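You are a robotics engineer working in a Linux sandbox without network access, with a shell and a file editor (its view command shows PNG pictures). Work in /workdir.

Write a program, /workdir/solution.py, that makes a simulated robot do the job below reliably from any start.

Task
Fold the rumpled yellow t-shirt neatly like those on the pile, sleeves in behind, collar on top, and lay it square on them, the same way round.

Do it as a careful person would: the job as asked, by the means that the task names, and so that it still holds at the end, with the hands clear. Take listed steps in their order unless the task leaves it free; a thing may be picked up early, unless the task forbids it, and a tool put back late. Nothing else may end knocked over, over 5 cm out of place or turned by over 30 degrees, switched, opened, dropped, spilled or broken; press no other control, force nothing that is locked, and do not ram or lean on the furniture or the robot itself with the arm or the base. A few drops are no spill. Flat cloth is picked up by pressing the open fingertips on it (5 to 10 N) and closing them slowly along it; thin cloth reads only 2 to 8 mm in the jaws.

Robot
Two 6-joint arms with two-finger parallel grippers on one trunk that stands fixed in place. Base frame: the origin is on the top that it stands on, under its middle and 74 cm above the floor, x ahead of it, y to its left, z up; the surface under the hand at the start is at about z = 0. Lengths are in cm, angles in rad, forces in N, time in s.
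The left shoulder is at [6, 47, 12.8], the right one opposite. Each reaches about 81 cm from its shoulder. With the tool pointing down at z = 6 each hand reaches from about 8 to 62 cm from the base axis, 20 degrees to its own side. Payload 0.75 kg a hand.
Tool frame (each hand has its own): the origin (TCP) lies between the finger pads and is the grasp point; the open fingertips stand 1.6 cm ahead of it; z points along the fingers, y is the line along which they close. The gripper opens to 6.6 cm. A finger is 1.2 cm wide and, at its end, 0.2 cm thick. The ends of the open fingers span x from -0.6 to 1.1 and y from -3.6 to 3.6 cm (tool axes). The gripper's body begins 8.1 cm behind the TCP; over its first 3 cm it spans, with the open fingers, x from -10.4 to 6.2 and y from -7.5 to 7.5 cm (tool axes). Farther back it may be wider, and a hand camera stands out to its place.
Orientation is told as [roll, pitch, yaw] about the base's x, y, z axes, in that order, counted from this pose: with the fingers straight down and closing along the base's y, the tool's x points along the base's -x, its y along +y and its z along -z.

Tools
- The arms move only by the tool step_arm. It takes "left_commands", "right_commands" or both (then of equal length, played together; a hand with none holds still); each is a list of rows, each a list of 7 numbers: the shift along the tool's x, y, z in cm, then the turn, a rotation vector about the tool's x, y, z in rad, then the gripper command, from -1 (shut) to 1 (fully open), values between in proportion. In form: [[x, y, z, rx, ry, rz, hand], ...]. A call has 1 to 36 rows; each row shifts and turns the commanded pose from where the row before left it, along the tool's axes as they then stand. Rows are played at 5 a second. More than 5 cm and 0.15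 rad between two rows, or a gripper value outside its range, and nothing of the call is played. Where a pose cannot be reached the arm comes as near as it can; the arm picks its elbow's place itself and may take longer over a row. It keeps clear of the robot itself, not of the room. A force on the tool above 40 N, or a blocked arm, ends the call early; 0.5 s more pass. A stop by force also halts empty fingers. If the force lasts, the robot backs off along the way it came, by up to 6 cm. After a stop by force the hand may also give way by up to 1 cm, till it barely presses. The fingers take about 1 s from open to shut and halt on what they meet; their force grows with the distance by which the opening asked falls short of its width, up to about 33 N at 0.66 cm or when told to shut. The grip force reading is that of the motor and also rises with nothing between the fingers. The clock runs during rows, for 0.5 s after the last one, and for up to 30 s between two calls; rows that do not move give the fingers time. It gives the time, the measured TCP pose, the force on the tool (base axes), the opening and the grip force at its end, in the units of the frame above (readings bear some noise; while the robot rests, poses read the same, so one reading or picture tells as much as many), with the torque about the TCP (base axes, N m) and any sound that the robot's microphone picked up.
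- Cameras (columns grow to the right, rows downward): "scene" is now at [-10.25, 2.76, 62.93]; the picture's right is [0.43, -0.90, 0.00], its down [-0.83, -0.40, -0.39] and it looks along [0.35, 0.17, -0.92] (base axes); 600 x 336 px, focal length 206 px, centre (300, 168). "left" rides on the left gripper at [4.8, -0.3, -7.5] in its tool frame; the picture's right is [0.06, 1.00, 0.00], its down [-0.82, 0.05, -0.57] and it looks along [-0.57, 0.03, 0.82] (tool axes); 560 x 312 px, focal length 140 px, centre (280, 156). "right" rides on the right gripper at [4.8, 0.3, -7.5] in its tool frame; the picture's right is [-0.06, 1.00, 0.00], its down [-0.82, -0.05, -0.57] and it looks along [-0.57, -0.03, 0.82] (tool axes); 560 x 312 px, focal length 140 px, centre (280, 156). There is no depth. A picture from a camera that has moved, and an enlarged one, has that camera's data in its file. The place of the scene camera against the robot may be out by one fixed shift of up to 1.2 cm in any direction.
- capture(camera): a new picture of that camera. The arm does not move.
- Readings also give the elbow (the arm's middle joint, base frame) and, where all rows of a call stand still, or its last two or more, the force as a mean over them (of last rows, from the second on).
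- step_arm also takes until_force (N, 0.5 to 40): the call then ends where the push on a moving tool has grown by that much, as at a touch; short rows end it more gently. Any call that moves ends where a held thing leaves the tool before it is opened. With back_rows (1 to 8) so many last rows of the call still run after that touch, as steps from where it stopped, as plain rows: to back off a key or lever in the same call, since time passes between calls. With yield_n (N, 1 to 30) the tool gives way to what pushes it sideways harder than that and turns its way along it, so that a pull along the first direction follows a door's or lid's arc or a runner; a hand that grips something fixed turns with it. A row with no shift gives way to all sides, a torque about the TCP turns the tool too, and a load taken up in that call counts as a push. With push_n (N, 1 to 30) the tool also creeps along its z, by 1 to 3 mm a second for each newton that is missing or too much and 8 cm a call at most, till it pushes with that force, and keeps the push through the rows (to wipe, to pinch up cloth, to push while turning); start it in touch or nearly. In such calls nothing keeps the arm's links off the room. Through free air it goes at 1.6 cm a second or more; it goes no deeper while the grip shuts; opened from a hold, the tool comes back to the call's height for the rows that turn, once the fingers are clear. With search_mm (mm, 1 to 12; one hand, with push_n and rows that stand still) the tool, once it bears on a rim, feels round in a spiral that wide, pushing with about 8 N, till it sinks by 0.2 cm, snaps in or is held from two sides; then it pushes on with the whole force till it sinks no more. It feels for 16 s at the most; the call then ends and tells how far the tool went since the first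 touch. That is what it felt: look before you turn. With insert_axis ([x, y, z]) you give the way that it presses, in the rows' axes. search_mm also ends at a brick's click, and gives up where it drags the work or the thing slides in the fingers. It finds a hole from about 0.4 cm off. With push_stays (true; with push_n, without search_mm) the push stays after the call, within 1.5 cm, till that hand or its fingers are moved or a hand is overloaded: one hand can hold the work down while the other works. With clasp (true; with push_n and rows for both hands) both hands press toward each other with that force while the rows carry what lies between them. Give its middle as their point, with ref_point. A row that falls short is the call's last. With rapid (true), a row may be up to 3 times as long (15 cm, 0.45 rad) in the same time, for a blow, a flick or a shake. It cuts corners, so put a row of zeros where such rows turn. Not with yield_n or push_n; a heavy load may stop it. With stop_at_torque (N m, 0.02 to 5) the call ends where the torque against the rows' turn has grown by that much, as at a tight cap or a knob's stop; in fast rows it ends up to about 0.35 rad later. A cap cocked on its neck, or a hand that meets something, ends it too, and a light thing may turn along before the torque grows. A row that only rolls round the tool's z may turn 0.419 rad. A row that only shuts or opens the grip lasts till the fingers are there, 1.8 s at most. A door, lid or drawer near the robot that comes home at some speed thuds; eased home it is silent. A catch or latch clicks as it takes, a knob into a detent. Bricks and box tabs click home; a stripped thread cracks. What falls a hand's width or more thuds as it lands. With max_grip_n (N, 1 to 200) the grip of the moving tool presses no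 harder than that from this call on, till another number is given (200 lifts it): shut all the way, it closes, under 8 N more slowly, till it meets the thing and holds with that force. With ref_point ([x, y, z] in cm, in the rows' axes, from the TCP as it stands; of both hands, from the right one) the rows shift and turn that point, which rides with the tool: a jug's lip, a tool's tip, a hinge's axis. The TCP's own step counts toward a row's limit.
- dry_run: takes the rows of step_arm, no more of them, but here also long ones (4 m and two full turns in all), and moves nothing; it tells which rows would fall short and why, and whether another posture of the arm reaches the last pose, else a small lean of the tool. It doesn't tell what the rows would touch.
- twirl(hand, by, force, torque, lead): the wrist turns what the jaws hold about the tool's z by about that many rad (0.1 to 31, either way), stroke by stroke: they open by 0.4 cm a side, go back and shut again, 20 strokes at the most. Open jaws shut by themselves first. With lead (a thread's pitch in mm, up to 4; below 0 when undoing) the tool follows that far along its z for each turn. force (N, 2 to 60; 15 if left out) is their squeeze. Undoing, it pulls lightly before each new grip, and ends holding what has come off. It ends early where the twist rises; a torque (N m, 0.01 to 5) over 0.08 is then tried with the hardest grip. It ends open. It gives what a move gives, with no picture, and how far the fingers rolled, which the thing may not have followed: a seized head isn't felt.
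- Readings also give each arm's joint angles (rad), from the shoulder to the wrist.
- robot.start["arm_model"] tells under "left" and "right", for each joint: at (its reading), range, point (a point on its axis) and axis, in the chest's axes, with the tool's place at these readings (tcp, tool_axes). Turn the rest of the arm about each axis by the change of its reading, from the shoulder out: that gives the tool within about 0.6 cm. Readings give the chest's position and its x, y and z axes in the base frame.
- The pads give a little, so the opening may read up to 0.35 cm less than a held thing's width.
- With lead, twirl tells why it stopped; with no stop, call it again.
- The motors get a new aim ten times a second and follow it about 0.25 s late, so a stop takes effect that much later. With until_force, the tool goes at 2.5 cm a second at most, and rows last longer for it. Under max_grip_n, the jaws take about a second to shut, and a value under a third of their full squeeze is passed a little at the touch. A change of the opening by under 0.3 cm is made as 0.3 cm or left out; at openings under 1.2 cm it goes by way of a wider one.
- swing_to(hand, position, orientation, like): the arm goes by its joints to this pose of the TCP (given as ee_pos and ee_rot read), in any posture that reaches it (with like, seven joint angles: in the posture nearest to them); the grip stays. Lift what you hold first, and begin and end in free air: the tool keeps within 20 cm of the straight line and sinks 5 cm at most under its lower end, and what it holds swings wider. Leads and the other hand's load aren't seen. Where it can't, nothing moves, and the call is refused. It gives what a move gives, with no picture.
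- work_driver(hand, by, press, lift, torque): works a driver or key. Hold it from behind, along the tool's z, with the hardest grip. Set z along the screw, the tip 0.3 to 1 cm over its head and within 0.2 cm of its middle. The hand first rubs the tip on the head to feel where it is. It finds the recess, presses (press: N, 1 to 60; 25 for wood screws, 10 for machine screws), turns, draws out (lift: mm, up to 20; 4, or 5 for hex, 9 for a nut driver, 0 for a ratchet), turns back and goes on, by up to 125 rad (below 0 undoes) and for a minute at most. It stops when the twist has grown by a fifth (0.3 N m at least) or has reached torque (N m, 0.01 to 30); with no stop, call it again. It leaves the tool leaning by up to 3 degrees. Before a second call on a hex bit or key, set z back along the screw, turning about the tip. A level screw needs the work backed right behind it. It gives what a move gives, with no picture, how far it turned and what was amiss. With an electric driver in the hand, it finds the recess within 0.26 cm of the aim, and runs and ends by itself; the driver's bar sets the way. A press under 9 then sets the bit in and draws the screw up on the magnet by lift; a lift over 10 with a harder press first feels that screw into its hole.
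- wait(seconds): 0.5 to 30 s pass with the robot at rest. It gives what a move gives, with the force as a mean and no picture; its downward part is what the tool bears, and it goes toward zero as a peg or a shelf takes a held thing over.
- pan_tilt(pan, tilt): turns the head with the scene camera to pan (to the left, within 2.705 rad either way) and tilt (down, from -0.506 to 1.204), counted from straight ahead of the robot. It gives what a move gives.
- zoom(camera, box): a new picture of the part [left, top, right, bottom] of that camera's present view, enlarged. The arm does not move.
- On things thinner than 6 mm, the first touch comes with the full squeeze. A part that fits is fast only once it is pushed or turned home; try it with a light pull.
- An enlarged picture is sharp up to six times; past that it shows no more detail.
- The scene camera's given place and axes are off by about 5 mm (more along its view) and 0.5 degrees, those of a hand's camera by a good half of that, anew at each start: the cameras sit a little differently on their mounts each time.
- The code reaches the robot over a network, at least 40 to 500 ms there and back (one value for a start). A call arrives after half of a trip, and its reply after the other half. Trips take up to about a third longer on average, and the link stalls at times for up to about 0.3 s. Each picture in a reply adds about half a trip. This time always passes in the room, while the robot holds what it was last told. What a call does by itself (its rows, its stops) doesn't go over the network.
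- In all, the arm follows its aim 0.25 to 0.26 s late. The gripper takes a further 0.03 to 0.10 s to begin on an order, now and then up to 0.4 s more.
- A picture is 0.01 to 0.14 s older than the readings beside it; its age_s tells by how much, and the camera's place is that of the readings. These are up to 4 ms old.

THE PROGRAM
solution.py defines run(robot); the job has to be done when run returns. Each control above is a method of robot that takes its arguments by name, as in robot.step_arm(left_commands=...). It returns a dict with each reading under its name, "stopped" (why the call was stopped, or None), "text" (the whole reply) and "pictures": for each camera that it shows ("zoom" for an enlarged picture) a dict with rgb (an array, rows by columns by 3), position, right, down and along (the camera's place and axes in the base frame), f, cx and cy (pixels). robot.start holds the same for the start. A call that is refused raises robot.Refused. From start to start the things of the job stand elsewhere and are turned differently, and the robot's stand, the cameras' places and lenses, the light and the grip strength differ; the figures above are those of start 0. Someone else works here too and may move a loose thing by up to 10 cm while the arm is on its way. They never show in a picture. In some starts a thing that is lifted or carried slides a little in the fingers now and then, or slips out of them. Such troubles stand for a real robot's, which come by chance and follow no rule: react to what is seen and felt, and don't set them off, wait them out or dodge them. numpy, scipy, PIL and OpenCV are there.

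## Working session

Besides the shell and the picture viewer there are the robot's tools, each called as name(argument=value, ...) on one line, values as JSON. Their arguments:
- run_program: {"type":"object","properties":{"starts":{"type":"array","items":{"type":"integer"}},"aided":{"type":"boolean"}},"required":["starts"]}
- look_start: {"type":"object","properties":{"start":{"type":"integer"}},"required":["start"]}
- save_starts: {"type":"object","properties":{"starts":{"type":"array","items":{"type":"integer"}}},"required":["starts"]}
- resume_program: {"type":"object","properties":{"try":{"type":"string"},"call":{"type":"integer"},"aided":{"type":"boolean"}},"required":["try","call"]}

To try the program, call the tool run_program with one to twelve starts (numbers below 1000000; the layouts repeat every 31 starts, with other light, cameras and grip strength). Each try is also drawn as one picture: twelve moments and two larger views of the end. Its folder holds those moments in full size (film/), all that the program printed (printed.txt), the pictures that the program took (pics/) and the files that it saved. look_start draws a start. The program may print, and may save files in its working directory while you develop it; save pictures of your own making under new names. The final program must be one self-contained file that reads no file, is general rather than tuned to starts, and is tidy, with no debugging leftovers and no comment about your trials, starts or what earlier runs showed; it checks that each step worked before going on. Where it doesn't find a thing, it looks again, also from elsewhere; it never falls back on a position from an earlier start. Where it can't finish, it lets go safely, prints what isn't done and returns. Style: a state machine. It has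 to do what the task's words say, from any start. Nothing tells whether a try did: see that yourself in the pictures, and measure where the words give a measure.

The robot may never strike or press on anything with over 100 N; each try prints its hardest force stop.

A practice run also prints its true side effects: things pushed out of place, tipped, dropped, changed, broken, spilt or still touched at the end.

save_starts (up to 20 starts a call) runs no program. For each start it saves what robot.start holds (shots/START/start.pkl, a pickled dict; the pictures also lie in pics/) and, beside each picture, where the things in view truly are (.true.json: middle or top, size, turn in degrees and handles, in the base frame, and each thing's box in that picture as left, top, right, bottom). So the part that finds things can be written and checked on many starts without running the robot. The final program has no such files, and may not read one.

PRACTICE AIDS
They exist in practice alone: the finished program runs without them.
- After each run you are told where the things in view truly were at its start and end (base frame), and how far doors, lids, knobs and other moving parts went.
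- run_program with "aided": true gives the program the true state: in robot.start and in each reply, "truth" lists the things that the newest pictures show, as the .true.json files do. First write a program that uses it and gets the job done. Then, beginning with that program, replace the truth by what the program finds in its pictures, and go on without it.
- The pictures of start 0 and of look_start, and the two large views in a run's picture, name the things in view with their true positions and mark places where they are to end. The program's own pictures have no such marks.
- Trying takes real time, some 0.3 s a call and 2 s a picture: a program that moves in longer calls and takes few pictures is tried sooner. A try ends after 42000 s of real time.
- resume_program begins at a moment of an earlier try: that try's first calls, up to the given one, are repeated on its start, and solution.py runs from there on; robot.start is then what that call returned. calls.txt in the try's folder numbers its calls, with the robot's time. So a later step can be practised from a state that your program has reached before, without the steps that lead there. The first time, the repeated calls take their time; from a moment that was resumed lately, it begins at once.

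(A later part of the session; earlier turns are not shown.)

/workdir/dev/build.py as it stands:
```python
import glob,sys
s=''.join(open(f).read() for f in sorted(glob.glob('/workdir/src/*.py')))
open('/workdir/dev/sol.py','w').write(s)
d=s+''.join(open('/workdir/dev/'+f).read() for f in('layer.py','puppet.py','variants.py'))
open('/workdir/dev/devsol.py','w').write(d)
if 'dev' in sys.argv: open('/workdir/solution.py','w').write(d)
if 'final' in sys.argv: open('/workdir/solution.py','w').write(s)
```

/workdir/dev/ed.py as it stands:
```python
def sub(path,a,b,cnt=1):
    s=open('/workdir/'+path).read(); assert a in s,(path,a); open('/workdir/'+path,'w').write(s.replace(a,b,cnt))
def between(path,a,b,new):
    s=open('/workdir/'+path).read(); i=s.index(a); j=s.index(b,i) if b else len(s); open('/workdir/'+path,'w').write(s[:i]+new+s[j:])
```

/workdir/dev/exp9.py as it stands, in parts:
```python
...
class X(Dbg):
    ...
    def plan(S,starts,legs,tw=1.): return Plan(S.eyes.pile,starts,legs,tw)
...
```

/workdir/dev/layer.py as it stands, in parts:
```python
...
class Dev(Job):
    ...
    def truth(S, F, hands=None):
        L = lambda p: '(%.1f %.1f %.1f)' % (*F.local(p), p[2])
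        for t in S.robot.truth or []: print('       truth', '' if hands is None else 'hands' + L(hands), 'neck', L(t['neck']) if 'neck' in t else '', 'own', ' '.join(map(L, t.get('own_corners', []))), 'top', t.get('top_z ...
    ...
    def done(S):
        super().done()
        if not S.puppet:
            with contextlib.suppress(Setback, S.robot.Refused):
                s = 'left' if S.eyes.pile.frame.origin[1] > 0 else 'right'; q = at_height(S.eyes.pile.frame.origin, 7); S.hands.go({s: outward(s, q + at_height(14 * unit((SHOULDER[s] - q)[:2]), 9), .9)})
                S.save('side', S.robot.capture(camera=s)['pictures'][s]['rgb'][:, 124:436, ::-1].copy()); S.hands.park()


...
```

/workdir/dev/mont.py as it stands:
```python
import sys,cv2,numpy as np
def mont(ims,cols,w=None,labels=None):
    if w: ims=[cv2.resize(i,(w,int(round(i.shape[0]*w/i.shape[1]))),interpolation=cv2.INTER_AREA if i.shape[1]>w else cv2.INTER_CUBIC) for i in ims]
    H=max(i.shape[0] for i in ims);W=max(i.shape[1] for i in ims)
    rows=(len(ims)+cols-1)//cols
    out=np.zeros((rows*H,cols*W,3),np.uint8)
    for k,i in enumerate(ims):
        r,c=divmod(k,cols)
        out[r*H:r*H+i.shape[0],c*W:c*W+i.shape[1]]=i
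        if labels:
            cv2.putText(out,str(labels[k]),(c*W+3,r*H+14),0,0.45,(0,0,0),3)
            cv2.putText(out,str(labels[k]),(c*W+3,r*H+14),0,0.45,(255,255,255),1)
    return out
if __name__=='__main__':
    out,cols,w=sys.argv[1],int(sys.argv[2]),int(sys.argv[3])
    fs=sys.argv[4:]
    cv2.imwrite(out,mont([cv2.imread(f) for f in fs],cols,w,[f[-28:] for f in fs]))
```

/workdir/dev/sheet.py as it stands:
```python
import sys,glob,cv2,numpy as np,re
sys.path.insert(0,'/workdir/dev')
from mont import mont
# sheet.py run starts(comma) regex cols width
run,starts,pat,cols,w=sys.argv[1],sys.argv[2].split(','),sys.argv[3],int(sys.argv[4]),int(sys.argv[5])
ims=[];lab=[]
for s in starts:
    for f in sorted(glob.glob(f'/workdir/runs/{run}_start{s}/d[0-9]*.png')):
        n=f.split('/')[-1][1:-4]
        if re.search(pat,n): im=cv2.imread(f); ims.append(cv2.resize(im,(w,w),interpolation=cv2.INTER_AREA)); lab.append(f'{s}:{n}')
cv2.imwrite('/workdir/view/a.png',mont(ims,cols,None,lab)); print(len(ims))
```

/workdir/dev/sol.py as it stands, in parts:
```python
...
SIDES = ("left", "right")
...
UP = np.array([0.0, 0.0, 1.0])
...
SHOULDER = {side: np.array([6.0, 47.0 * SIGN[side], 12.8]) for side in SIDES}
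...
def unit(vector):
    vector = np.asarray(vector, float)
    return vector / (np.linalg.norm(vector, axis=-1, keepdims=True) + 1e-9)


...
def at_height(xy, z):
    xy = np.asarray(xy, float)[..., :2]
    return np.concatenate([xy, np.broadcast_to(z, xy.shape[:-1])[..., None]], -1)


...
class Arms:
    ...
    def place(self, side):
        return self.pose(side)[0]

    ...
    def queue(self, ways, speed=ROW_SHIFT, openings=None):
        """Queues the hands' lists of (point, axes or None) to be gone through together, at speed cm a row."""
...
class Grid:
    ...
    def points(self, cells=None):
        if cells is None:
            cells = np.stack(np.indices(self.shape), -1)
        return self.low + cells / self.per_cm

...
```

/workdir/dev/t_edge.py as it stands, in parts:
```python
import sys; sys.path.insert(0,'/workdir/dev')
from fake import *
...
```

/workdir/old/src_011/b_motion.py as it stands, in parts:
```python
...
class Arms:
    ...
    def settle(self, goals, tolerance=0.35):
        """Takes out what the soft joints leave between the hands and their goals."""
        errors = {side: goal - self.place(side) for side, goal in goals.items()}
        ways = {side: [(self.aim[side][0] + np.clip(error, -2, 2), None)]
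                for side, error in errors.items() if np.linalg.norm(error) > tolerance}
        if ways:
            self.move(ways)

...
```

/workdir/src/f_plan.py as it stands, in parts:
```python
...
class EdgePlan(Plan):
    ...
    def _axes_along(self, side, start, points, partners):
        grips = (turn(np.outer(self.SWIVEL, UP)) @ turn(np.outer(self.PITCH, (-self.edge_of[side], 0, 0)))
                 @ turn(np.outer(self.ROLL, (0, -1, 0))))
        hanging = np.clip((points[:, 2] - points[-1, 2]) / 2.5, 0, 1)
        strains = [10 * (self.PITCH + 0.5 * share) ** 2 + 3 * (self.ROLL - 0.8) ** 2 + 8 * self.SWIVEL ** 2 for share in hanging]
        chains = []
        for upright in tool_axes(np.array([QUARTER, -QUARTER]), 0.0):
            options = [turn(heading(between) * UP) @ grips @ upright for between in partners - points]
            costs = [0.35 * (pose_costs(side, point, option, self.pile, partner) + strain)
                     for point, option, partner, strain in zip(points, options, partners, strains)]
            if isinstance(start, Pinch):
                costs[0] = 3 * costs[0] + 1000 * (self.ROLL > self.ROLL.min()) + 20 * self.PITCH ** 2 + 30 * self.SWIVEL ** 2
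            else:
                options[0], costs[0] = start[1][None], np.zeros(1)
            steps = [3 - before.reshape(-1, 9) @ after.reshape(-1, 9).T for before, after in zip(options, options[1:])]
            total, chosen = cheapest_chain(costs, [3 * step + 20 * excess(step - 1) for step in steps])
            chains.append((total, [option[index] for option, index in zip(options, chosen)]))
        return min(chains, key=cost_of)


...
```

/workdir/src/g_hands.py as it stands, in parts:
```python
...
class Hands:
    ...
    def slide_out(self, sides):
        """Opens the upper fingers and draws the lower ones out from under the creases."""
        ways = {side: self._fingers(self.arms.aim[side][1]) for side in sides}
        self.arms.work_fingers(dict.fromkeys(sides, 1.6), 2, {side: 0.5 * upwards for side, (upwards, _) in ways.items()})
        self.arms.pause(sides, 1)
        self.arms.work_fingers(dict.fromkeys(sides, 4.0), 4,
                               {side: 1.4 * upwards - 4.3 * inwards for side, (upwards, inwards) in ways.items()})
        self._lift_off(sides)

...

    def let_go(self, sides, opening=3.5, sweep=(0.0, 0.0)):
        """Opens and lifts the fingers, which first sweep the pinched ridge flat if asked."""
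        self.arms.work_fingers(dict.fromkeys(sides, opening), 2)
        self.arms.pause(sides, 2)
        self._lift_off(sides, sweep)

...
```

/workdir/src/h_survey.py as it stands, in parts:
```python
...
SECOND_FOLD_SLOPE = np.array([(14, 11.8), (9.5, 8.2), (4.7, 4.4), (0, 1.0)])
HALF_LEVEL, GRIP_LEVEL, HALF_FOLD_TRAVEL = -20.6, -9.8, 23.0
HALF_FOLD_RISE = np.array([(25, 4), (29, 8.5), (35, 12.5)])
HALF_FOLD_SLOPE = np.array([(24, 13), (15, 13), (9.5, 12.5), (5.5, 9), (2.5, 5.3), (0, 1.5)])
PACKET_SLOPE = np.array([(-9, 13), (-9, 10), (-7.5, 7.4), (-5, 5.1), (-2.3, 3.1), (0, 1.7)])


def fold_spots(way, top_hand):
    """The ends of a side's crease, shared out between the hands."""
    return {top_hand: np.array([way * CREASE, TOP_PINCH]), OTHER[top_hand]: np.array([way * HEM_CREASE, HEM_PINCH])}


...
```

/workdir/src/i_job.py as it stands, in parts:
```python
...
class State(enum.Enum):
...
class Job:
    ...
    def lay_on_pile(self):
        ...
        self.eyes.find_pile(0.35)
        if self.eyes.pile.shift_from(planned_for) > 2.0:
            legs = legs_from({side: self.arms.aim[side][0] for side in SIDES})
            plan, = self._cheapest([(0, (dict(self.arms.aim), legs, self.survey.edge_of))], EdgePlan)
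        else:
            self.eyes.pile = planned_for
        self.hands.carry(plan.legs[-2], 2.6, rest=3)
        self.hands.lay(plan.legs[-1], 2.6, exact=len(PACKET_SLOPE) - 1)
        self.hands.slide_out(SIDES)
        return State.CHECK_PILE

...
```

View /workdir/view/a.png

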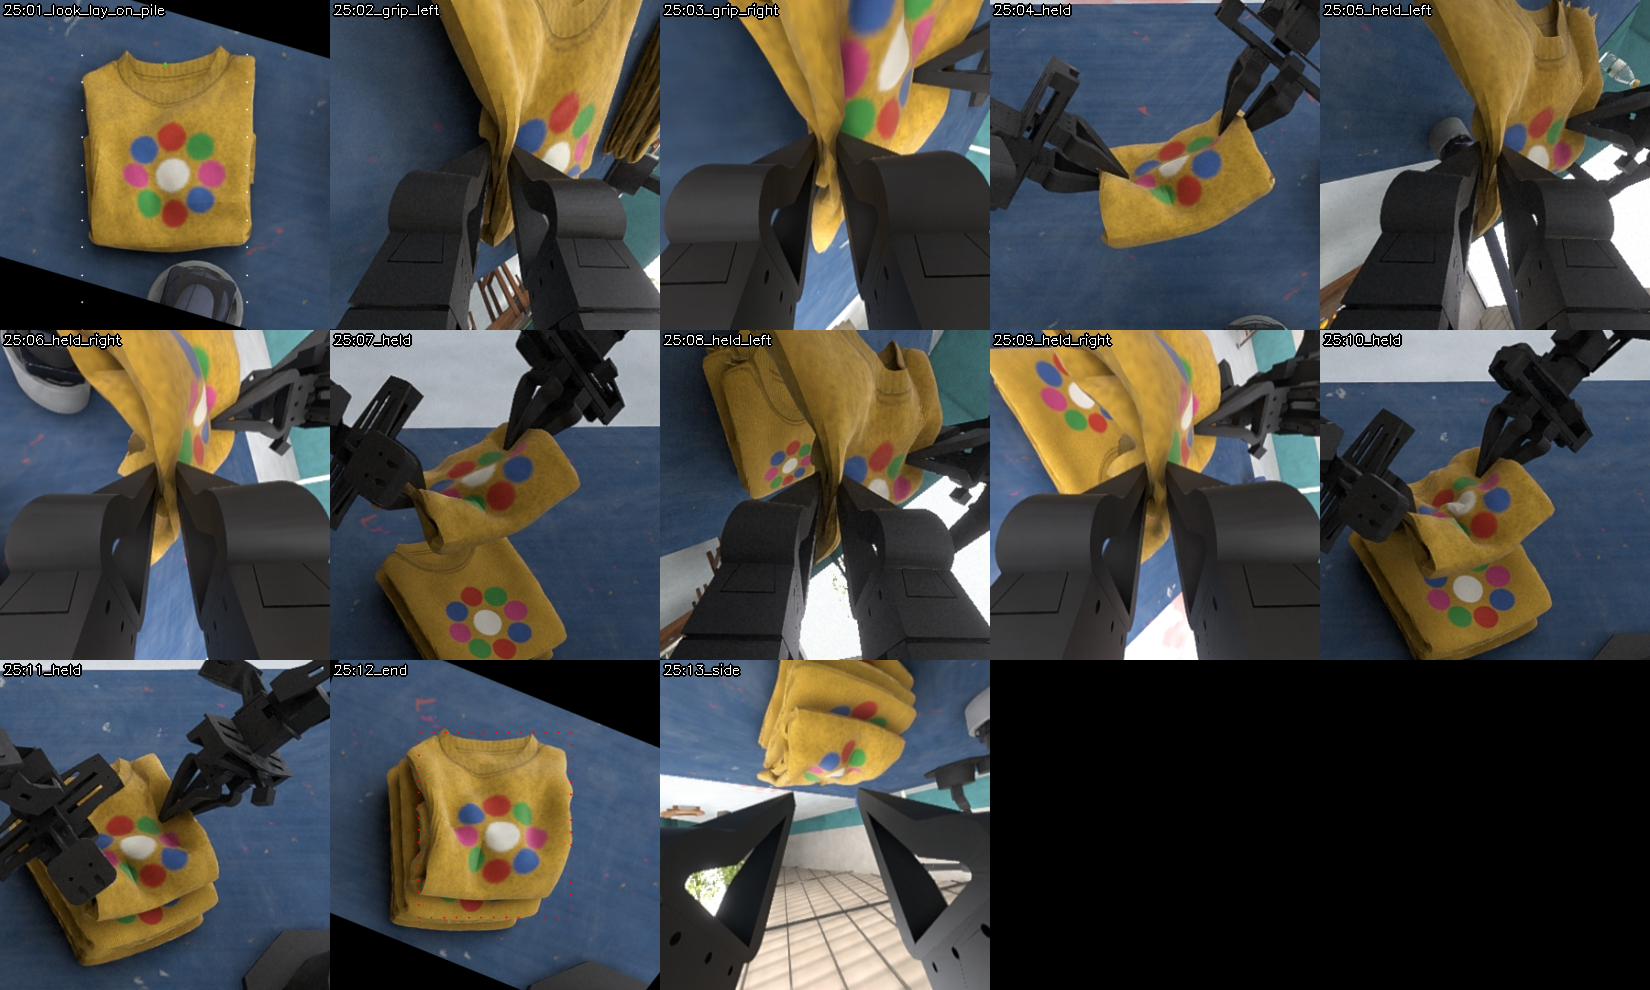

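```bash
cd /workdir; python - <<'EOF'
import json
for l in open('runs/024_start25/truth.txt'):
    n,j=l.split(' ',1); T=json.loads(j)
    print(n,[t.get('centre') or t.get('middle') for t in T if 'folded' in t['name']][:1])
print(T[0])
EOF
python - <<'EOF'
import sys; sys.path.insert(0,'/workdir/dev')
from ed import *
sub('src/h_survey.py',"= -20.6, -9.8, 23.0","= -20.6, -15.0, 23.0")
between('src/h_survey.py',"PACKET_SLOPE = ","\n\n\ndef fold_spots","PACKET_SLOPE = np.array([(-15, 18), (-15, 14.5), (-12.5, 11), (-9.5, 8.2), (-6, 5.5), (-2.8, 3.1), (0, 1.2)])")
sub('src/f_plan.py',"10 * (self.PITCH + 0.5 * share)","10 * (self.PITCH + 0.65 * share)")
sub('src/f_plan.py',"(points[:, 2] - points[-1, 2]) / 2.5","(points[:, 2] - points[-1, 2]) / 6")
sub('src/i_job.py',"""        self.hands.slide_out(SIDES)
        return State.CHECK_PILE""","""        self.hands.settle({side: poses[-1][0] for side, poses in plan.legs[-1].items()})
        self.hands.slide_out(SIDES)
        return State.CHECK_PILE""")
sub('src/g_hands.py',"    def let_go(self",'''    def settle(self, points):
        """Corrects what the hands' last move has left over."""
        errors = {side: np.clip(self.arms.place(side) - point, -1.5, 1.5) for side, point in points.items()}
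        if max(map(np.linalg.norm, errors.values())) > 0.5:
            self.arms.queue({side: [(self.arms.aim[side][0] - error, None)] for side, error in errors.items()}, 1.0)

    def let_go(self''')
sub('dev/layer.py',"at_height(14 * unit((SHOULDER[s] - q)[:2]), 9), .9)","at_height(17 * unit((SHOULDER[s] - q)[:2]), 12), .7)")
EOF
cd /workdir; python dev/build.py dev; python dev/t_edge.py 25
```

```text
3 [[24.6, -21.5, 5.2]]
4 [[24.6, -21.5, 5.2]]
14 [[24.6, -21.5, 5.2]]
23 [[25.0, -21.2, 3.1]]
25 [[24.6, -21.5, 5.2]]
26 [[24.6, -21.5, 5.2]]
27 [[24.6, -21.5, 5.2]]
28 [[24.6, -21.5, 5.2]]
31 [[24.6, -21.5, 5.2]]
32 [[24.6, -21.5, 5.2]]
33 [[24.6, -21.5, 5.2]]
35 [[24.6, -21.5, 5.2]]
37 [[24.6, -21.5, 5.2]]
41 [[24.0, -19.9, 5.2]]
42 [[24.0, -19.9, 5.2]]
44 [[24.0, -19.9, 5.2]]
{'name': 'yellow t-shirt', 'centre': [23.8, -20.5, 8.1], 'corners': [[36.3, -26.2, 6.8], [28.7, -8.6, 7.0], [13.2, -16.2, 8.0], [18.8, -30.7, 7.4]], 'top_z': 11.3, 'own_corners': [[20.7, -16.3, 6.4], [28.0, -24.3, 6.4], [26.4, -13.4, 7.2], [29.7, -22.7, 9.2]], 'lies_open': 0.24, 'neck': [34.3, -17.3, 6.4]}
== 25 31.3
l 1 z1:32/-15/0(2) z4:32/-15/0(1) z14:32/-30/0(0) z24:46/-30/0(0) z24:46/-30/0(0) z24:46/-30/0(0) z24:46/-30/0(0) z24:46/-30/0(0) z21:46/-30/0(0) z17:46/-30/0(0) z14:46/-30/0(0) z12:46/-30/0(0) z9:46/-15/0(1) z7:46/0/0(1)
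r 1 z1:32/-15/30(7) z4:32/-15/15(1) z14:32/-30/0(0) z24:46/-30/0(1) z24:46/-30/0(0) z24:46/-30/0(0) z24:46/-30/0(0) z24:46/-30/0(0) z21:46/-30/0(0) z17:46/-30/0(0) z14:46/-30/0(0) z12:46/-30/0(0) z9:32/-15/0(1) z7:32/0/0(1)
```

```bash
cd /workdir; python - <<'EOF'
import sys; sys.path.insert(0,'/workdir/dev')
from ed import *
sub('src/h_survey.py',"(-2.8, 3.1), (0, 1.2)","(-2.8, 3.3), (0, 1.5)")
sub('src/g_hands.py',"{side: 1.4 * upwards - 4.3 * inwards for","{side: 1.4 * upwards - 4.5 * inwards + 1.2 * UP for")
EOF
python dev/build.py dev
```

```text
(no output)
```

resume_program(try="023_start25", call=126, aided=true)

```text
start 25: the program ran to its end; ended at 282 s after 46 calls; force stops 0; side effects: none; picture: runs/025_start25/film.png
truly, at the start (base frame, cm): yellow t-shirt middle [7.6, 15.0, 2.6], its own corners (two of the hem, then the upper outer ends) [[9.4, 14.5, 0.1], [5.4, 19.9, 0.1], [2.9, 23.2, 0.5], [14.9, 8.4, 0.1]], the middle of its top edge [6.3, 26.4, 0.1], 24% lying open; folded yellow t-shirt middle [24.6, -21.5, 5.2], turned -68.0 degrees; folded yellow t-shirt middle [25.0, -21.2, 3.1], turned -67.0 degrees; folded yellow t-shirt middle [24.7, -21.8, 1.0], turned -69.0 degrees; lunch box lid middle [47.7, 56.9, 6.7], turned to -0.0 degrees (shut 0.0, open 105.0); lunch box middle [48.0, 57.0, 2.2], turned -78.0 degrees; water bottle middle [48.0, -85.0, 10.7], turned -78.0 degrees
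truly, at the end (base frame, cm): yellow t-shirt middle [23.9, -21.6, 7.7], its own corners (two of the hem, then the upper outer ends) [[26.3, -8.9, 6.3], [34.5, -21.4, 6.6], [26.5, -14.4, 7.3], [30.0, -24.1, 9.0]], the middle of its top edge [33.6, -17.8, 6.4], 27% lying open; lunch box lid middle [47.7, 56.9, 6.7], turned to -0.0 degrees (shut 0.0, open 105.0); lunch box middle [48.0, 57.0, 2.2], turned -78.0 degrees; folded yellow t-shirt middle [24.6, -21.5, 5.2], turned -69.0 degrees; folded yellow t-shirt middle [24.9, -21.2, 3.1], turned -67.0 degrees; folded yellow t-shirt middle [24.7, -21.8, 1.0], turned -69.0 degrees; water bottle middle [48.0, -85.0, 10.7], turned -78.0 degrees
truly, parts that move: lunch box lid turns from 0 (shut) to 105 (open) degrees: -0 at the start, -0 to -0 on the way, -0 at the end
```

```bash
cd /workdir; cat runs/025_start25/log.txt; python dev/sheet.py 025 25 '.' 5 330
```

```text
{'TIME_LIMIT': 900, 'resume': {'correction': [0.0795, 0.4793, 0.5153, -0.0002, -0.0028, -0.0043], 'last_move': 'FOLD_IN_HALF', 'folded': [1, -1], 'laid_in': [48.37, 15.42, 0.4686]}}
   pile [ 24.3 -21.5] 22 strips {'1l': (9.6, [33.0, 12.0], 38), '1r': (58.9, [19.0, 10.0], -68), '-1l': (7.6, [31.0, 17.0], 38), '-1r': (16.6, [35.0, 11.0], -45)}
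[4] 216s/9 look area 368 print 63 | folded (1, -1) len 20.3 top 1.5 hem(r 0.23 s 0.02) side-1(8.6..7.8 r 0.15 b 0.3) side1(9.6..8.7 r 0.20 b 0.3) print [  0.9 -12.2] wr 0
       truth  neck (1.3 0.7 0.2) own (-4.4 -12.3 0.1) (1.7 -11.7 0.1) (-5.5 -5.4 0.8) (5.3 -5.5 2.2) top 4.1 open 0.26 corners (9.9 0.8 1.0) (-8.8 -1.3 0.9) (-7.6 -19.3 1.4) (8.6 -19.5 1.8)
[4] 216s/9 LAY_ON_PILE
   plan [0.0, 0.0] 9.4 [] {'l': [(0.5, 0.0, -0.8), (0.7, -0.3, -0.6), (0.7, -0.3, -0.6), (0.7, 0.0, -0.7)], 'r': [(0.5, 0.0, -0.8), (0.7, -0.3, -0.6), (0.7, -0.3, -0.6), (0.5, -0.0, -0.8)]} 0.1s
     rock left [1.16, 1.16] level 0.16
     press l r=37 tilt=32 z4.5 F3>z3.1 F3>z1.2 F3>z1.1 F17>z1.2 F11>z1.2 F4>z1.0 F4 e[0.  0.3] W0.89 21s
     rock right [0.99, 0.8] level 0.131
     press r r=49 tilt=32 z4.7 F3>z3.3 F4>z1.0 F8>z1.0 F15>z0.8 F4>z0.4 F7 e[-0.2 -0.2] W0.70 14s
     carry [25] 256s/657 l [17.  13.2 22.9] lag[-0.5  0.2 -1.3] w0.85 q[ 0.9 -0.4  2.2  0.9  0.9 -2.1] | r [19.9  3.8 23.1] lag[-0.3 -0.2 -1.1] w0.63 q[1.  0.4 1.3 0.9 1.4 0.8]
       truth hands(0.0 0.0 23.0) neck (2.8 5.4 10.5) own (-8.1 2.9 9.5) (6.0 2.7 10.7) (-4.0 3.6 13.4) (5.8 5.2 17.2) top 27.5 open 0.15 
   find_pile err 0.23 shift 0.0
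     carry [31] 262s/798 l [ 31.7 -13.2  22.5] lag[ 0.2  0.3 -1.7] w0.85 q[ 1.   0.6  1.   0.6  0.9 -1.7] | r [ 34.8 -22.1  23.5] lag[-0.2  0.1 -0.7] w0.63 q[0.3 0.3 1.4 0.8 1.9 0.3]
       truth hands(0.0 0.0 23.0) neck (3.2 5.3 10.6) own (-7.7 2.1 9.1) (6.5 2.9 11.0) (-3.7 3.1 13.0) (5.8 5.2 17.5) top 27.6 open 0.14 
     carry [35] 265s/867 l [ 26.3 -15.5  15. ] lag[ 0.1  0.3 -1.1] w0.85 q[ 1.1  0.6  1.2  0.7  0.6 -1.8] | r [ 30.1 -24.4  14.5] lag[-0.1 -0.  -0.6] w0.63 q[ 0.3  0.2  1.8  0.8  1.7 -0. ]
       truth hands(0.0 0.0 14.7) neck (1.3 9.5 3.3) own (-9.6 5.9 5.9) (3.9 8.2 4.5) (-4.6 5.4 6.4) (4.9 7.6 9.4) top 18.4 open 0.18 
     carry [37] 267s/950 l [ 17.7 -18.9   7.3] lag[ 0.2  0.6 -1.5] w0.85 q[ 1.5  0.7  1.2 -0.4  0.5 -1. ] | r [ 21.3 -28.1   8. ] lag[ 0.1 -0.2 -0.4] w0.63 q[ 0.4 -0.3  2.5  0.6  1.1 -0.3]
       truth hands(0.0 0.0 7.6) neck (-0.3 15.1 6.4) own (-11.2 11.5 6.5) (3.6 14.8 6.7) (-5.8 9.7 7.4) (4.2 9.5 9.4) top 11.3 open 0.25 
     laid [38] 267s/961 l err[ 0.1  0.3 -0.4] w0.85 | r err[ 0.2 -0.2  0.3] w0.63
[40] 271s/1028 CHECK_PILE
       truth  neck (0.1 10.1 6.4) own (-10.9 6.7 6.3) (3.8 9.5 6.6) (-5.8 4.8 7.3) (4.5 4.3 9.0) top 10.3 open 0.27 corners (9.6 9.8 7.4) (-9.8 8.2 8.7) (-7.8 -10.4 8.1) (7.7 -9.9 8.2)
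   END pile [24.27, -21.54, 0.39] State.DONE
[43] 275s/1036 DONE
The shirt lies folded on the pile.
FINISHED [46] 282s/1046 setbacks 0
13
```

View /workdir/view/a.png

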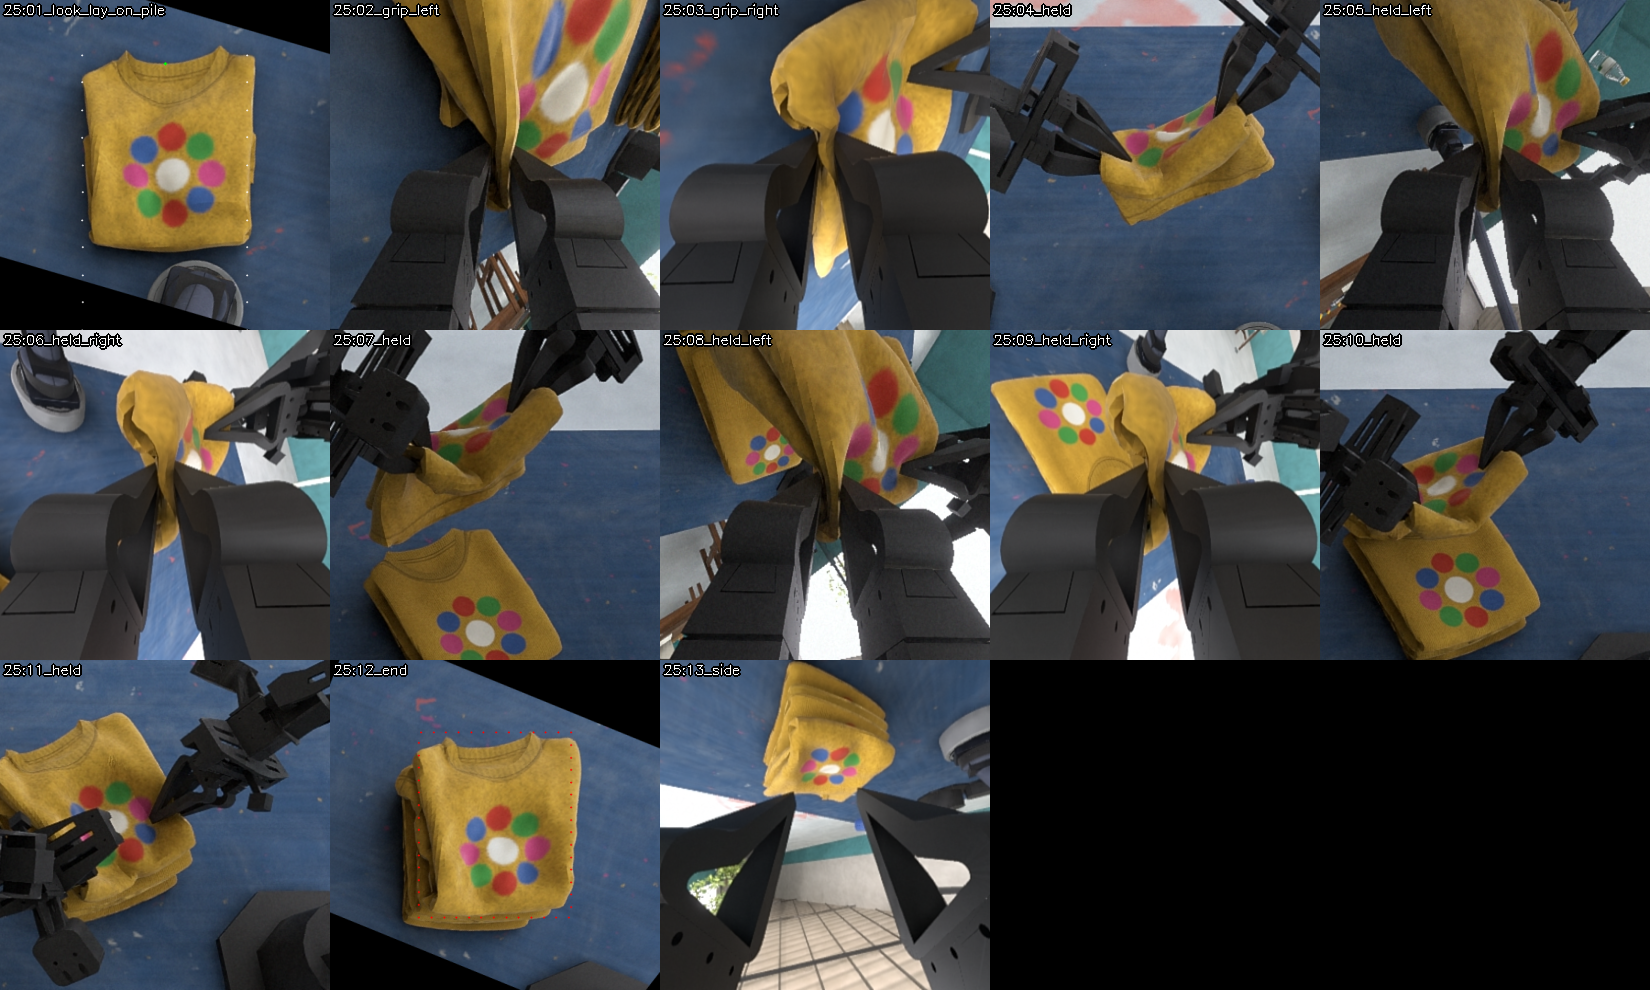

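```bash
cd /workdir; mkdir -p old/src025; cp src/*.py old/src025
for s in 25 9 5 2 14 12 27 13 24 29 8 21; do echo "== $s"; grep -A12 -m1 "FOLD_FIRST_SIDE" runs/017_start$s/log.txt >/dev/null; awk '/look area/{l=$0} /FOLD_FIRST_SIDE/&&!f{f=1;print l} f&&/look area|truth  neck|laid |plan \[/{print} /FOLD_IN_HALF|LAY_ON_PILE|FAN/{exit}' runs/017_start$s/log.txt | cut -c1-215 | sed 's/collar.*hems [^|]*//; s/ open .* corners/ C/' | head -10; done
```

```text
== 25
[49] 87s/1283 look area 1384 print 62 | folded () len 42.7 top 1.4 hem(r 0.22 s -0.04) side-1(16.4..15.4 r 0.18 b 0.4) side1(16.2..15.5 r 0.05 b 0.1) print [ -0.7 -13.7] wr 0
   plan [7.4, 25.2, 14.8, 93.3] 2.1 [1, ([30.0, 8.0], 30)] {'l': [(10, 25), (30, 12), (30, 12)], 'r': [(10, 5), (30, 84), (30, 24)]} 0.2s
     laid [63] 117s/1777 l err[ 0.   0.1 -0. ] w0.30 | r err[-0.1  0.2  0. ] w0.30
[68] 124s/1840 look area 1109 print 64 | folded (1,) len 43.4 top 1.1 hem(r 0.16 s -0.03) side-1(16.4..15.1 r 0.08 b 0.2) side1(8.8..8.1 r 0.21 b 0.3) print [ -0.3 -13.5] wr 0
       truth  neck (0.7 -0.6 0.2) own (-14.5 -42.2 1.5) (0.1 -42.0 0.1) (-5.7 -8.4 0.4) (-23.1 -9.4 0.1) top 1.9 C (9.1 -0.9 1.1) (-23.1 -9.4 0.1) (-14.5 -42.4 0.4) (8.1 -42.1 0.2)
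   plan [1.1, 56.1] 0.8 [] {'l': [(30, 0), (27, 36), (30, 12)], 'r': [(30, 15), (27, 12), (30, 12)]} 0.2s
     laid [76] 141s/2079 l err[-0.  -0.1  0.3] w0.30 | r err[0.3 0.1 0.1] w0.30
[81] 148s/2138 look area 746 print 64 | folded (1, -1) len 42.8 top 1.4 hem(r 0.12 s 0.00) side-1(8.4..9.2 r 0.46 b 1.3) side1(8.0..8.8 r 0.08 b 0.1) print [  0.7 -12.9] wr 1
       truth  neck (0.4 -0.3 0.2) own (-5.3 -42.3 0.2) (0.9 -41.9 0.2) (-7.8 -7.8 0.1) (4.1 -7.4 1.1) top 2.5 C (7.9 0.3 0.6) (-9.7 -2.0 1.1) (-9.5 -41.6 0.8) (8.6 -41.4 0.9)
   plan [0.0, 0.0, 0.0] 16.4 [] {'l': [(0.5, -0.0, -0.9), (0.8, 0.3, -0.5), (1.0, 0.0, -0.0), (0.7, 0.2, -0.7)], 'r': [(0.5, 0.4, -0.8), (0.8, 0.4, -0.4), (0.8, 0.4, -0.4), (0.7, 0.2, -0.7)]} 0.4s
== 9
[50] 84s/1305 look area 1360 print 62 | folded () len 42.3 top 1.0 hem(r 0.14 s -0.01) side-1(17.4..15.7 r 0.08 b 0.2) side1(15.8..16.0 r 0.04 b 0.1) print [  0.5 -13.7] wr 7
   plan [4.8, 19.9, 14.1, 96.0] 1.9 [1, ([30.0, 6.0], 30)] {'l': [(8, 25), (30, 12), (30, 24)], 'r': [(8, 5), (30, 84), (30, 12)]} 0.2s
     laid [61] 106s/1649 l err[ 0.3 -0.2  0. ] w0.20 | r err[0.2 0.2 0.3] w0.34
[66] 112s/1703 look area 1104 print 67 | folded (1,) len 42.9 top 1.3 hem(r 0.26 s 0.05) side-1(17.2..15.0 r 0.04 b 0.1) side1(9.0..7.4 r 0.20 b 0.5) print [  0.5 -13.4] wr 0
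       truth  neck (-1.0 -0.6 0.7) own (-12.9 -42.4 0.4) (-2.6 -40.8 0.2) (-4.7 -6.9 0.1) (-23.8 -9.8 0.5) top 2.0 C (9.0 -1.4 1.2) (-23.8 -9.8 0.5) (-15.0 -42.9 0.2) (7.0 -41.6 1.7)
   plan [0.1, 46.3] 0.8 [] {'l': [(28, 0), (23, 36), (28, 12)], 'r': [(28, 10), (23, 12), (28, 12)]} 0.2s
     laid [74] 128s/1927 l err[ 0.1 -0.1  0.3] w0.40 | r err[ 0.2 -0.1  0. ] w0.36
[79] 135s/1984 look area 734 print 62 | folded (1, -1) len 42.3 top 1.9 hem(r 0.30 s 0.07) side-1(9.7..8.4 r 0.21 b 0.5) side1(8.4..7.1 r 0.17 b 0.3) print [  0.4 -12.4] wr 0
       truth  neck (-1.3 -0.0 0.2) own (-5.1 -41.9 0.2) (-3.3 -39.6 0.2) (-5.7 -6.1 0.1) (3.1 -7.8 0.9) top 2.9 C (8.6 -0.5 1.1) (-9.8 -0.8 1.6) (-8.3 -42.6 1.2) (7.2 -40.8 0.4)
   plan [0.0, 0.0, 0.0] 16.0 [] {'l': [(0.5, 0.0, -0.9), (1.0, 0.1, -0.3), (1.0, 0.0, -0.0), (0.7, 0.2, -0.7)], 'r': [(0.4, 0.3, -0.9), (0.8, 0.4, -0.4), (0.8, 0.4, -0.4), (0.7, 0.2, -0.7)]} 0.4s
== 5
[50] 90s/1363 look area 1348 print 62 | folded () len 41.8 top 1.3 hem(r 0.19 s -0.02) side-1(16.6..15.3 r 0.10 b 0.1) side1(15.3..15.6 r 0.18 b 0.1) print [  0.2 -14.2] wr 8
   plan [8.0, 24.9, 15.0, 77.8] 3.0 [1, ([30.0, 8.0], 30)] {'l': [(0, 25), (30, 12), (30, 12)], 'r': [(0, 5), (30, 84), (30, 24)]} 0.2s
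     laid [59] 114s/1734 l err[0.2 0.1 0.1] w0.28 | r err[ 0.6 -0.2  0.1] w0.21
[64] 120s/1802 look area 1075 print 65 | folded (1,) len 42.7 top 1.2 hem(r 0.11 s 0.01) side-1(16.1..15.2 r 0.05 b 0.1) side1(8.0..7.8 r 0.09 b 0.2) print [  0.5 -14.4] wr 0
       truth  neck (-0.5 -0.7 0.2) own (-13.9 -42.3 0.7) (-0.0 -42.9 0.3) (-8.4 -8.8 0.1) (-23.5 -10.4 1.0) top 1.8 C (7.6 -1.6 1.3) (-23.5 -10.4 1.0) (-14.9 -42.5 0.2) (8.7 -42.8 0.5)
   plan [0.2, 57.5] 0.7 [] {'l': [(28, 0), (25, 36), (28, 12)], 'r': [(28, 10), (25, 12), (28, 12)]} 0.2s
     laid [72] 138s/2042 l err[ 0.1 -0.   0.3] w0.24 | r err[ 0.2  0.  -0.2] w0.24
[77] 145s/2094 look area 704 print 61 | folded (1, -1) len 42.2 top 1.2 hem(r 0.18 s -0.00) side-1(9.3..9.6 r 0.28 b 0.7) side1(6.6..6.9 r 0.27 b 0.7) print [  0.1 -13.3] wr 7
       truth  neck (-0.2 -0.1 0.7) own (-4.4 -41.6 0.2) (-0.7 -42.3 0.6) (-9.7 -8.5 0.1) (3.2 -7.6 0.5) top 3.6 C (7.1 -1.7 1.3) (-10.4 -1.5 0.6) (-9.7 -42.4 0.9) (6.7 -42.3 0.8)
   plan [0.0, 0.0, 0.0] 18.6 [] {'l': [(0.5, 0.0, -0.9), (0.8, 0.3, -0.5), (1.0, 0.0, -0.0), (0.7, 0.2, -0.7)], 'r': [(0.5, 0.4, -0.8), (0.8, 0.4, -0.4), (0.8, 0.4, -0.4), (0.7, 0.2, -0.7)]} 0.4s
== 2
== 14
[49] 81s/1199 look area 1355 print 57 | folded () len 42.0 top 1.3 hem(r 0.11 s 0.00) side-1(17.9..15.1 r 0.05 b 0.1) side1(13.4..16.0 r 0.09 b 0.1) print [ -0.1 -13.3] wr 0
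   plan [4.5, 15.3, 14.7, 91.2] 1.9 [1, ([32.0, 6.0], 30)] {'l': [(5, 25), (30, 12), (30, 24)], 'r': [(5, 5), (30, 84), (30, 12)]} 0.3s
     laid [58] 102s/1506 l err[-0.1 -0.1  0.3] w0.19 | r err[-0.   0.1  0.1] w0.34
[63] 108s/1565 look area 1131 print 61 | folded (1,) len 42.3 top 2.4 hem(r 0.12 s 0.02) side-1(18.3..14.7 r 0.09 b 0.1) side1(7.9..10.2 r 0.09 b 0.2) print [  0.2 -11.9] wr 0
       truth  neck (-2.0 -0.4 0.2) own (-12.9 -41.9 0.6) (2.0 -40.7 0.1) (-7.1 -8.3 0.6) (-24.2 -8.9 0.9) top 2.8 C (7.0 -0.4 1.5) (-24.2 -8.9 0.9) (-14.6 -42.6 0.7) (10.1 -39.7 0.2)
   plan [0.0, 47.5] 0.7 [] {'l': [(29, 5), (28, 36), (29, 12)], 'r': [(29, 0), (28, 0), (29, 0)]} 0.1s
     laid [71] 123s/1808 l err[ 0.1 -0.2  0.2] w0.37 | r err[ 0.2  0.1 -0.2] w0.22
[76] 130s/1867 look area 669 print 66 | folded (1, -1) len 40.4 top 2.0 hem(r 0.18 s 0.06) side-1(9.9..10.3 r 0.20 b 0.5) side1(6.0..6.3 r 0.21 b 0.1) print [ -0.9 -11. ] wr 3
       truth  neck (-1.0 0.0 0.3) own (-5.2 -40.7 0.2) (-0.8 -40.3 0.5) (-9.6 -7.5 0.1) (1.8 -7.2 0.8) top 4.0 C (5.0 0.0 1.7) (-10.6 -0.9 0.7) (-10.7 -40.9 1.1) (6.1 -40.0 1.3)
== 12
[50] 88s/1411 look area 1396 print 60 | folded () len 42.1 top 1.2 hem(r 0.05 s -0.05) side-1(16.3..15.3 r 0.05 b 0.1) side1(15.9..15.4 r 0.07 b 0.1) print [ -0.2 -14.5] wr 4
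   plan [5.5, 19.3, 13.8, 58.7] 2.1 [1, ([30.0, 6.0], 30)] {'l': [(0, 35), (30, 12), (30, 24)], 'r': [(0, 5), (30, 84), (30, 0)]} 0.2s
     laid [60] 111s/1820 l err[ 0.1 -0.1  0.1] w0.22 | r err[-0.1 -0.2 -0.4] w0.26
[65] 118s/1902 look area 1052 print 60 | folded (1,) len 42.7 top 1.3 hem(r 0.08 s -0.02) side-1(15.8..15.2 r 0.04 b 0.1) side1(7.7..6.9 r 0.17 b 0.4) print [  0.  -14.6] wr 0
       truth  neck (-0.1 -0.7 0.2) own (-14.8 -42.0 1.3) (-2.6 -42.6 0.1) (-8.6 -8.2 0.1) (-23.7 -9.6 0.9) top 2.1 C (8.0 -1.7 1.2) (-23.7 -9.6 0.9) (-14.9 -42.1 0.2) (6.3 -43.1 1.3)
   plan [0.0, 42.7] 0.7 [] {'l': [(29, 0), (25, 36), (29, 12)], 'r': [(29, 0), (25, 0), (29, 0)]} 0.1s
     laid [73] 134s/2126 l err[ 0.  -0.1  0.4] w0.30 | r err[ 0.2 -0.1 -0.1] w0.44
[78] 142s/2180 look area 652 print 58 | folded (1, -1) len 42.3 top 1.0 hem(r 25.68 s -0.04) side-1(7.9..6.6 r 0.06 b 0.1) side1(7.8..6.7 r 0.09 b 0.2) print [  1.4 -13.6] wr 0
       truth  neck (0.5 -0.5 0.2) own (0.2 -41.4 0.6) (-2.9 -42.0 0.1) (-8.8 -7.7 0.1) (3.4 -6.9 0.8) top 2.8 C (8.2 -1.4 0.8) (-10.1 -1.8 1.4) (-6.7 -42.2 1.5) (6.5 -42.8 0.9)
== 27
[48] 94s/1255 look area 1390 print 59 | folded () len 42.1 top 1.5 hem(r 0.14 s -0.05) side-1(14.9..15.8 r 0.08 b 0.1) side1(16.4..15.5 r 0.08 b 0.1) print [  1.1 -14.9] wr 10
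   plan [11.0, 20.8, 13.7, 58.7] 3.4 [1, ([30.0, 8.0], 30)] {'l': [(0, 35), (30, 12), (30, 12)], 'r': [(0, 5), (30, 96), (30, 24)]} 0.5s
     laid [58] 119s/1639 l err[ 0.3 -0.1 -0.1] w0.27 | r err[ 0.2  0.  -0.1] w0.35
[63] 126s/1709 look area 1040 print 60 | folded (1,) len 42.9 top 1.6 hem(r 0.08 s -0.01) side-1(15.7..15.2 r 0.05 b 0.1) side1(7.5..7.5 r 0.15 b 0.3) print [  1.  -14.5] wr 0
       truth  neck (-0.3 -1.1 0.2) own (-13.5 -42.1 0.5) (-0.2 -42.8 0.5) (-8.7 -10.6 0.1) (-23.1 -10.9 1.2) top 2.5 C (6.9 -1.4 1.6) (-23.1 -10.9 1.2) (-15.4 -42.5 0.2) (7.4 -43.0 0.9)
   plan [0.0, 48.3] 0.7 [] {'l': [(29, 0), (24, 36), (29, 12)], 'r': [(29, 5), (24, 0), (29, 0)]} 0.1s
     laid [71] 144s/1967 l err[-0.  -0.1  0.2] w0.31 | r err[ 0.3  0.2 -0.1] w0.20
[76] 151s/2026 look area 633 print 41 | folded (1, -1) len 30.9 top -0.3 hem(r 6.08 s 3.08) side-1(13.4..11.6 r 0.81 b 2.2) side1(3.6..1.9 r 0.63 b 0.2) print [ -1.6 -14.8] wr 1
       truth  neck (-1.8 -2.1 1.6) own (-8.1 -42.2 0.5) (-7.8 -43.0 0.6) (-14.1 -10.1 0.1) (-1.7 -7.8 0.7) top 3.1 C (2.0 -1.7 0.1) (-13.0 -2.3 0.8) (-13.8 -42.4 0.8) (0.1 -43.9 0.5)
== 13
[50] 95s/1314 look area 1368 print 60 | folded () len 42.3 top 1.6 hem(r 0.18 s 0.02) side-1(17.9..15.0 r 0.15 b 0.2) side1(14.7..15.6 r 0.08 b 0.1) print [  0.1 -13.5] wr 2
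   plan [3.5, 6.3, 6.0, 55.9] 1.9 [1, ([32.0, 2.0], 30)] {'l': [(1, 30), (30, 12), (30, 24)], 'r': [(1, 5), (30, 72), (30, 0)]} 0.2s
     laid [59] 117s/1688 l err[-0.  -0.2  0.2] w0.40 | r err[-0.1  0.2 -0.3] w0.40
[64] 125s/1765 look area 1090 print 62 | folded (1,) len 42.6 top 2.0 hem(r 0.12 s -0.00) side-1(15.3..15.3 r 0.07 b 0.1) side1(8.3..8.3 r 0.21 b 0.6) print [  0.7 -12.9] wr 0
       truth  neck (1.4 -0.6 0.2) own (-14.0 -41.4 0.9) (-0.1 -42.0 0.1) (-6.7 -10.1 0.1) (-23.6 -8.0 0.6) top 2.5 C (8.2 -0.5 1.0) (-23.6 -8.0 0.6) (-15.1 -41.8 1.2) (7.5 -42.6 0.8)
   plan [0.0, 25.2] 0.8 [] {'l': [(27, 5), (24, 48), (27, 12)], 'r': [(27, 0), (24, 0), (27, 0)]} 0.2s
     laid [72] 143s/2012 l err[ 0.1 -0.5 -0.4] w0.35 | r err[0.2 0.  0. ] w0.22
[77] 150s/2086 look area 692 print 59 | folded (1, -1) len 42.0 top 1.3 hem(r 1.94 s -0.03) side-1(9.7..10.2 r 0.33 b 1.0) side1(6.1..6.5 r 0.18 b 0.4) print [  0.2 -12.3] wr 9
       truth  neck (0.5 -0.5 1.3) own (-6.0 -41.1 0.2) (-2.1 -42.4 0.2) (-9.3 -10.6 0.1) (2.0 -6.8 1.2) top 4.0 C (6.1 -0.5 0.8) (-10.7 -1.7 0.7) (-10.5 -41.7 1.3) (5.1 -41.9 1.3)
== 24
[50] 90s/1414 look area 1373 print 59 | folded () len 42.1 top 1.1 hem(r 0.13 s 0.02) side-1(15.3..14.5 r 0.06 b 0.1) side1(19.2..13.7 r 0.24 b 0.5) print [  0.1 -13.8] wr 0
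   plan [18.9, 18.6, 16.4, 5.6] 4.9 [-1, ([34.0, 2.0], -30)] {'r': [(7, 40), (-1, 24), (-1, 48)], 'l': [(-23, 0), (-31, 60), (-31, 0)]} 0.2s
     laid [64] 120s/1963 r err[0.2 0.1 0. ] w0.32 | l err[ 0.1  0.  -0. ] w0.25
[69] 127s/2024 look area 1114 print 62 | folded (-1,) len 41.3 top 1.7 hem(r 1.01 s 0.01) side-1(9.9..15.1 r 0.08 b 0.1) side1(6.5..16.0 r 0.84 b 0.8) print [ -2.5 -12.5] wr 9
       truth  neck (0.3 -0.4 0.2) own (-6.3 -40.3 0.2) (8.9 -40.7 0.2) (22.0 -14.0 0.7) (0.8 -9.7 0.3) top 3.6 C (-9.0 -0.5 1.1) (-14.5 -40.5 0.2) (15.6 -36.3 0.6) (22.0 -14.0 0.7)
== 29
[49] 90s/1362 look area 1392 print 54 | folded () len 42.0 top 1.0 hem(r 0.20 s 0.04) side-1(16.2..15.7 r 0.13 b 0.2) side1(13.8..16.2 r 0.06 b 0.1) print [  0.4 -13. ] wr 0
   plan [28.6, 16.0, 44.7, 3.1] 3.8 [-1, ([33.0, 2.0], -38)] {'r': [(-17, 35), (-8, 24), (-8, 36)], 'l': [(-47, 0), (-38, 60), (-38, 0)]} 0.2s
     laid [58] 112s/1728 r err[ 0.2 -0.2  0.1] w0.29 | l err[ 0.2 -0.   0.2] w0.23
[63] 119s/1796 look area 1059 print 60 | folded (-1,) len 41.9 top 1.7 hem(r 0.16 s 0.08) side-1(9.1..8.5 r 0.31 b 1.1) side1(9.9..16.4 r 0.26 b 0.3) print [ -0.3 -11.6] wr 1
       truth  neck (-1.8 -0.8 0.2) own (-5.3 -41.6 0.2) (13.9 -40.7 0.2) (22.8 -9.8 0.6) (-0.9 -12.7 0.1) top 3.1 C (-9.5 -1.0 0.7) (-7.9 -42.7 1.3) (15.4 -40.6 1.4) (22.8 -9.8 0.6)
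   plan [38.3, 5.9] 1.6 [([32.0, 2.0], -45)] {'r': [(33, 15), (20, 72), (20, 12)], 'l': [(-78, 35), (-71, 36), (-71, 36)]} 0.3s
[90] 161s/2311 look area 1052 print 61 
== 8
[51] 82s/1332 look area 1314 print 60 | folded () len 42.0 top 1.0 hem(r 0.34 s 0.01) side-1(15.9..15.1 r 0.05 b 0.1) side1(17.1..14.8 r 0.11 b 0.3) print [  0.2 -13.6] wr 0
   plan [47.6, 22.4, 14.4, 6.3] 3.2 [-1, ([29.0, 15.0], -53)] {'r': [(-8, 0), (127, 12), (127, 36)], 'l': [(172, 15), (-53, 24), (-53, 0)]} 0.2s
     laid [62] 106s/1727 r err[-0.2  0.   0. ] w0.27 | l err[ 0.2 -0.1  0. ] w0.20
[67] 113s/1783 look area 1134 print 60 | folded (-1,) len 41.6 top 1.5 hem(r 0.77 s 0.04) side-1(8.3..15.9 r 0.12 b 0.2) side1(6.1..16.4 r 0.13 b 0.1) print [ -3.3 -13.5] wr 15
       truth  neck (0.3 -0.5 0.2) own (-8.7 -41.2 0.2) (9.4 -40.7 0.2) (21.5 -15.3 1.6) (4.3 -9.9 0.1) top 4.1 C (-8.5 -0.5 1.3) (-15.4 -40.3 0.2) (15.6 -38.6 1.3) (21.6 -15.5 0.8)
   plan [42.3, 12.9] 1.8 [([36.0, 8.0], -45)] {'r': [(30, 15), (32, 84), (32, 12)], 'l': [(-101, 20), (-60, 24), (-60, 36)]} 0.2s
[93] 148s/2245 look area 1128 print 60 | folded () len 41.3 top 1.6 hem(r 0.76 s 0.04) side-1(8.7..15.9 r 0.11 b 0.2) side1(5.7..16.5 r 0.13 b 0.1) print [ -3.5 -13.2] wr 16
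       truth  neck (0.3 -0.4 0.2) own (-8.6 -40.9 0.2) (9.4 -40.4 0.2) (21.5 -14.1 1.2) (4.1 -9.6 0.1) top 3.9 C (-8.5 -0.2 1.3) (-15.4 -40.1 0.2) (15.6 -38.2 1.3) (21.5 -14.1 1.2)
== 21
```

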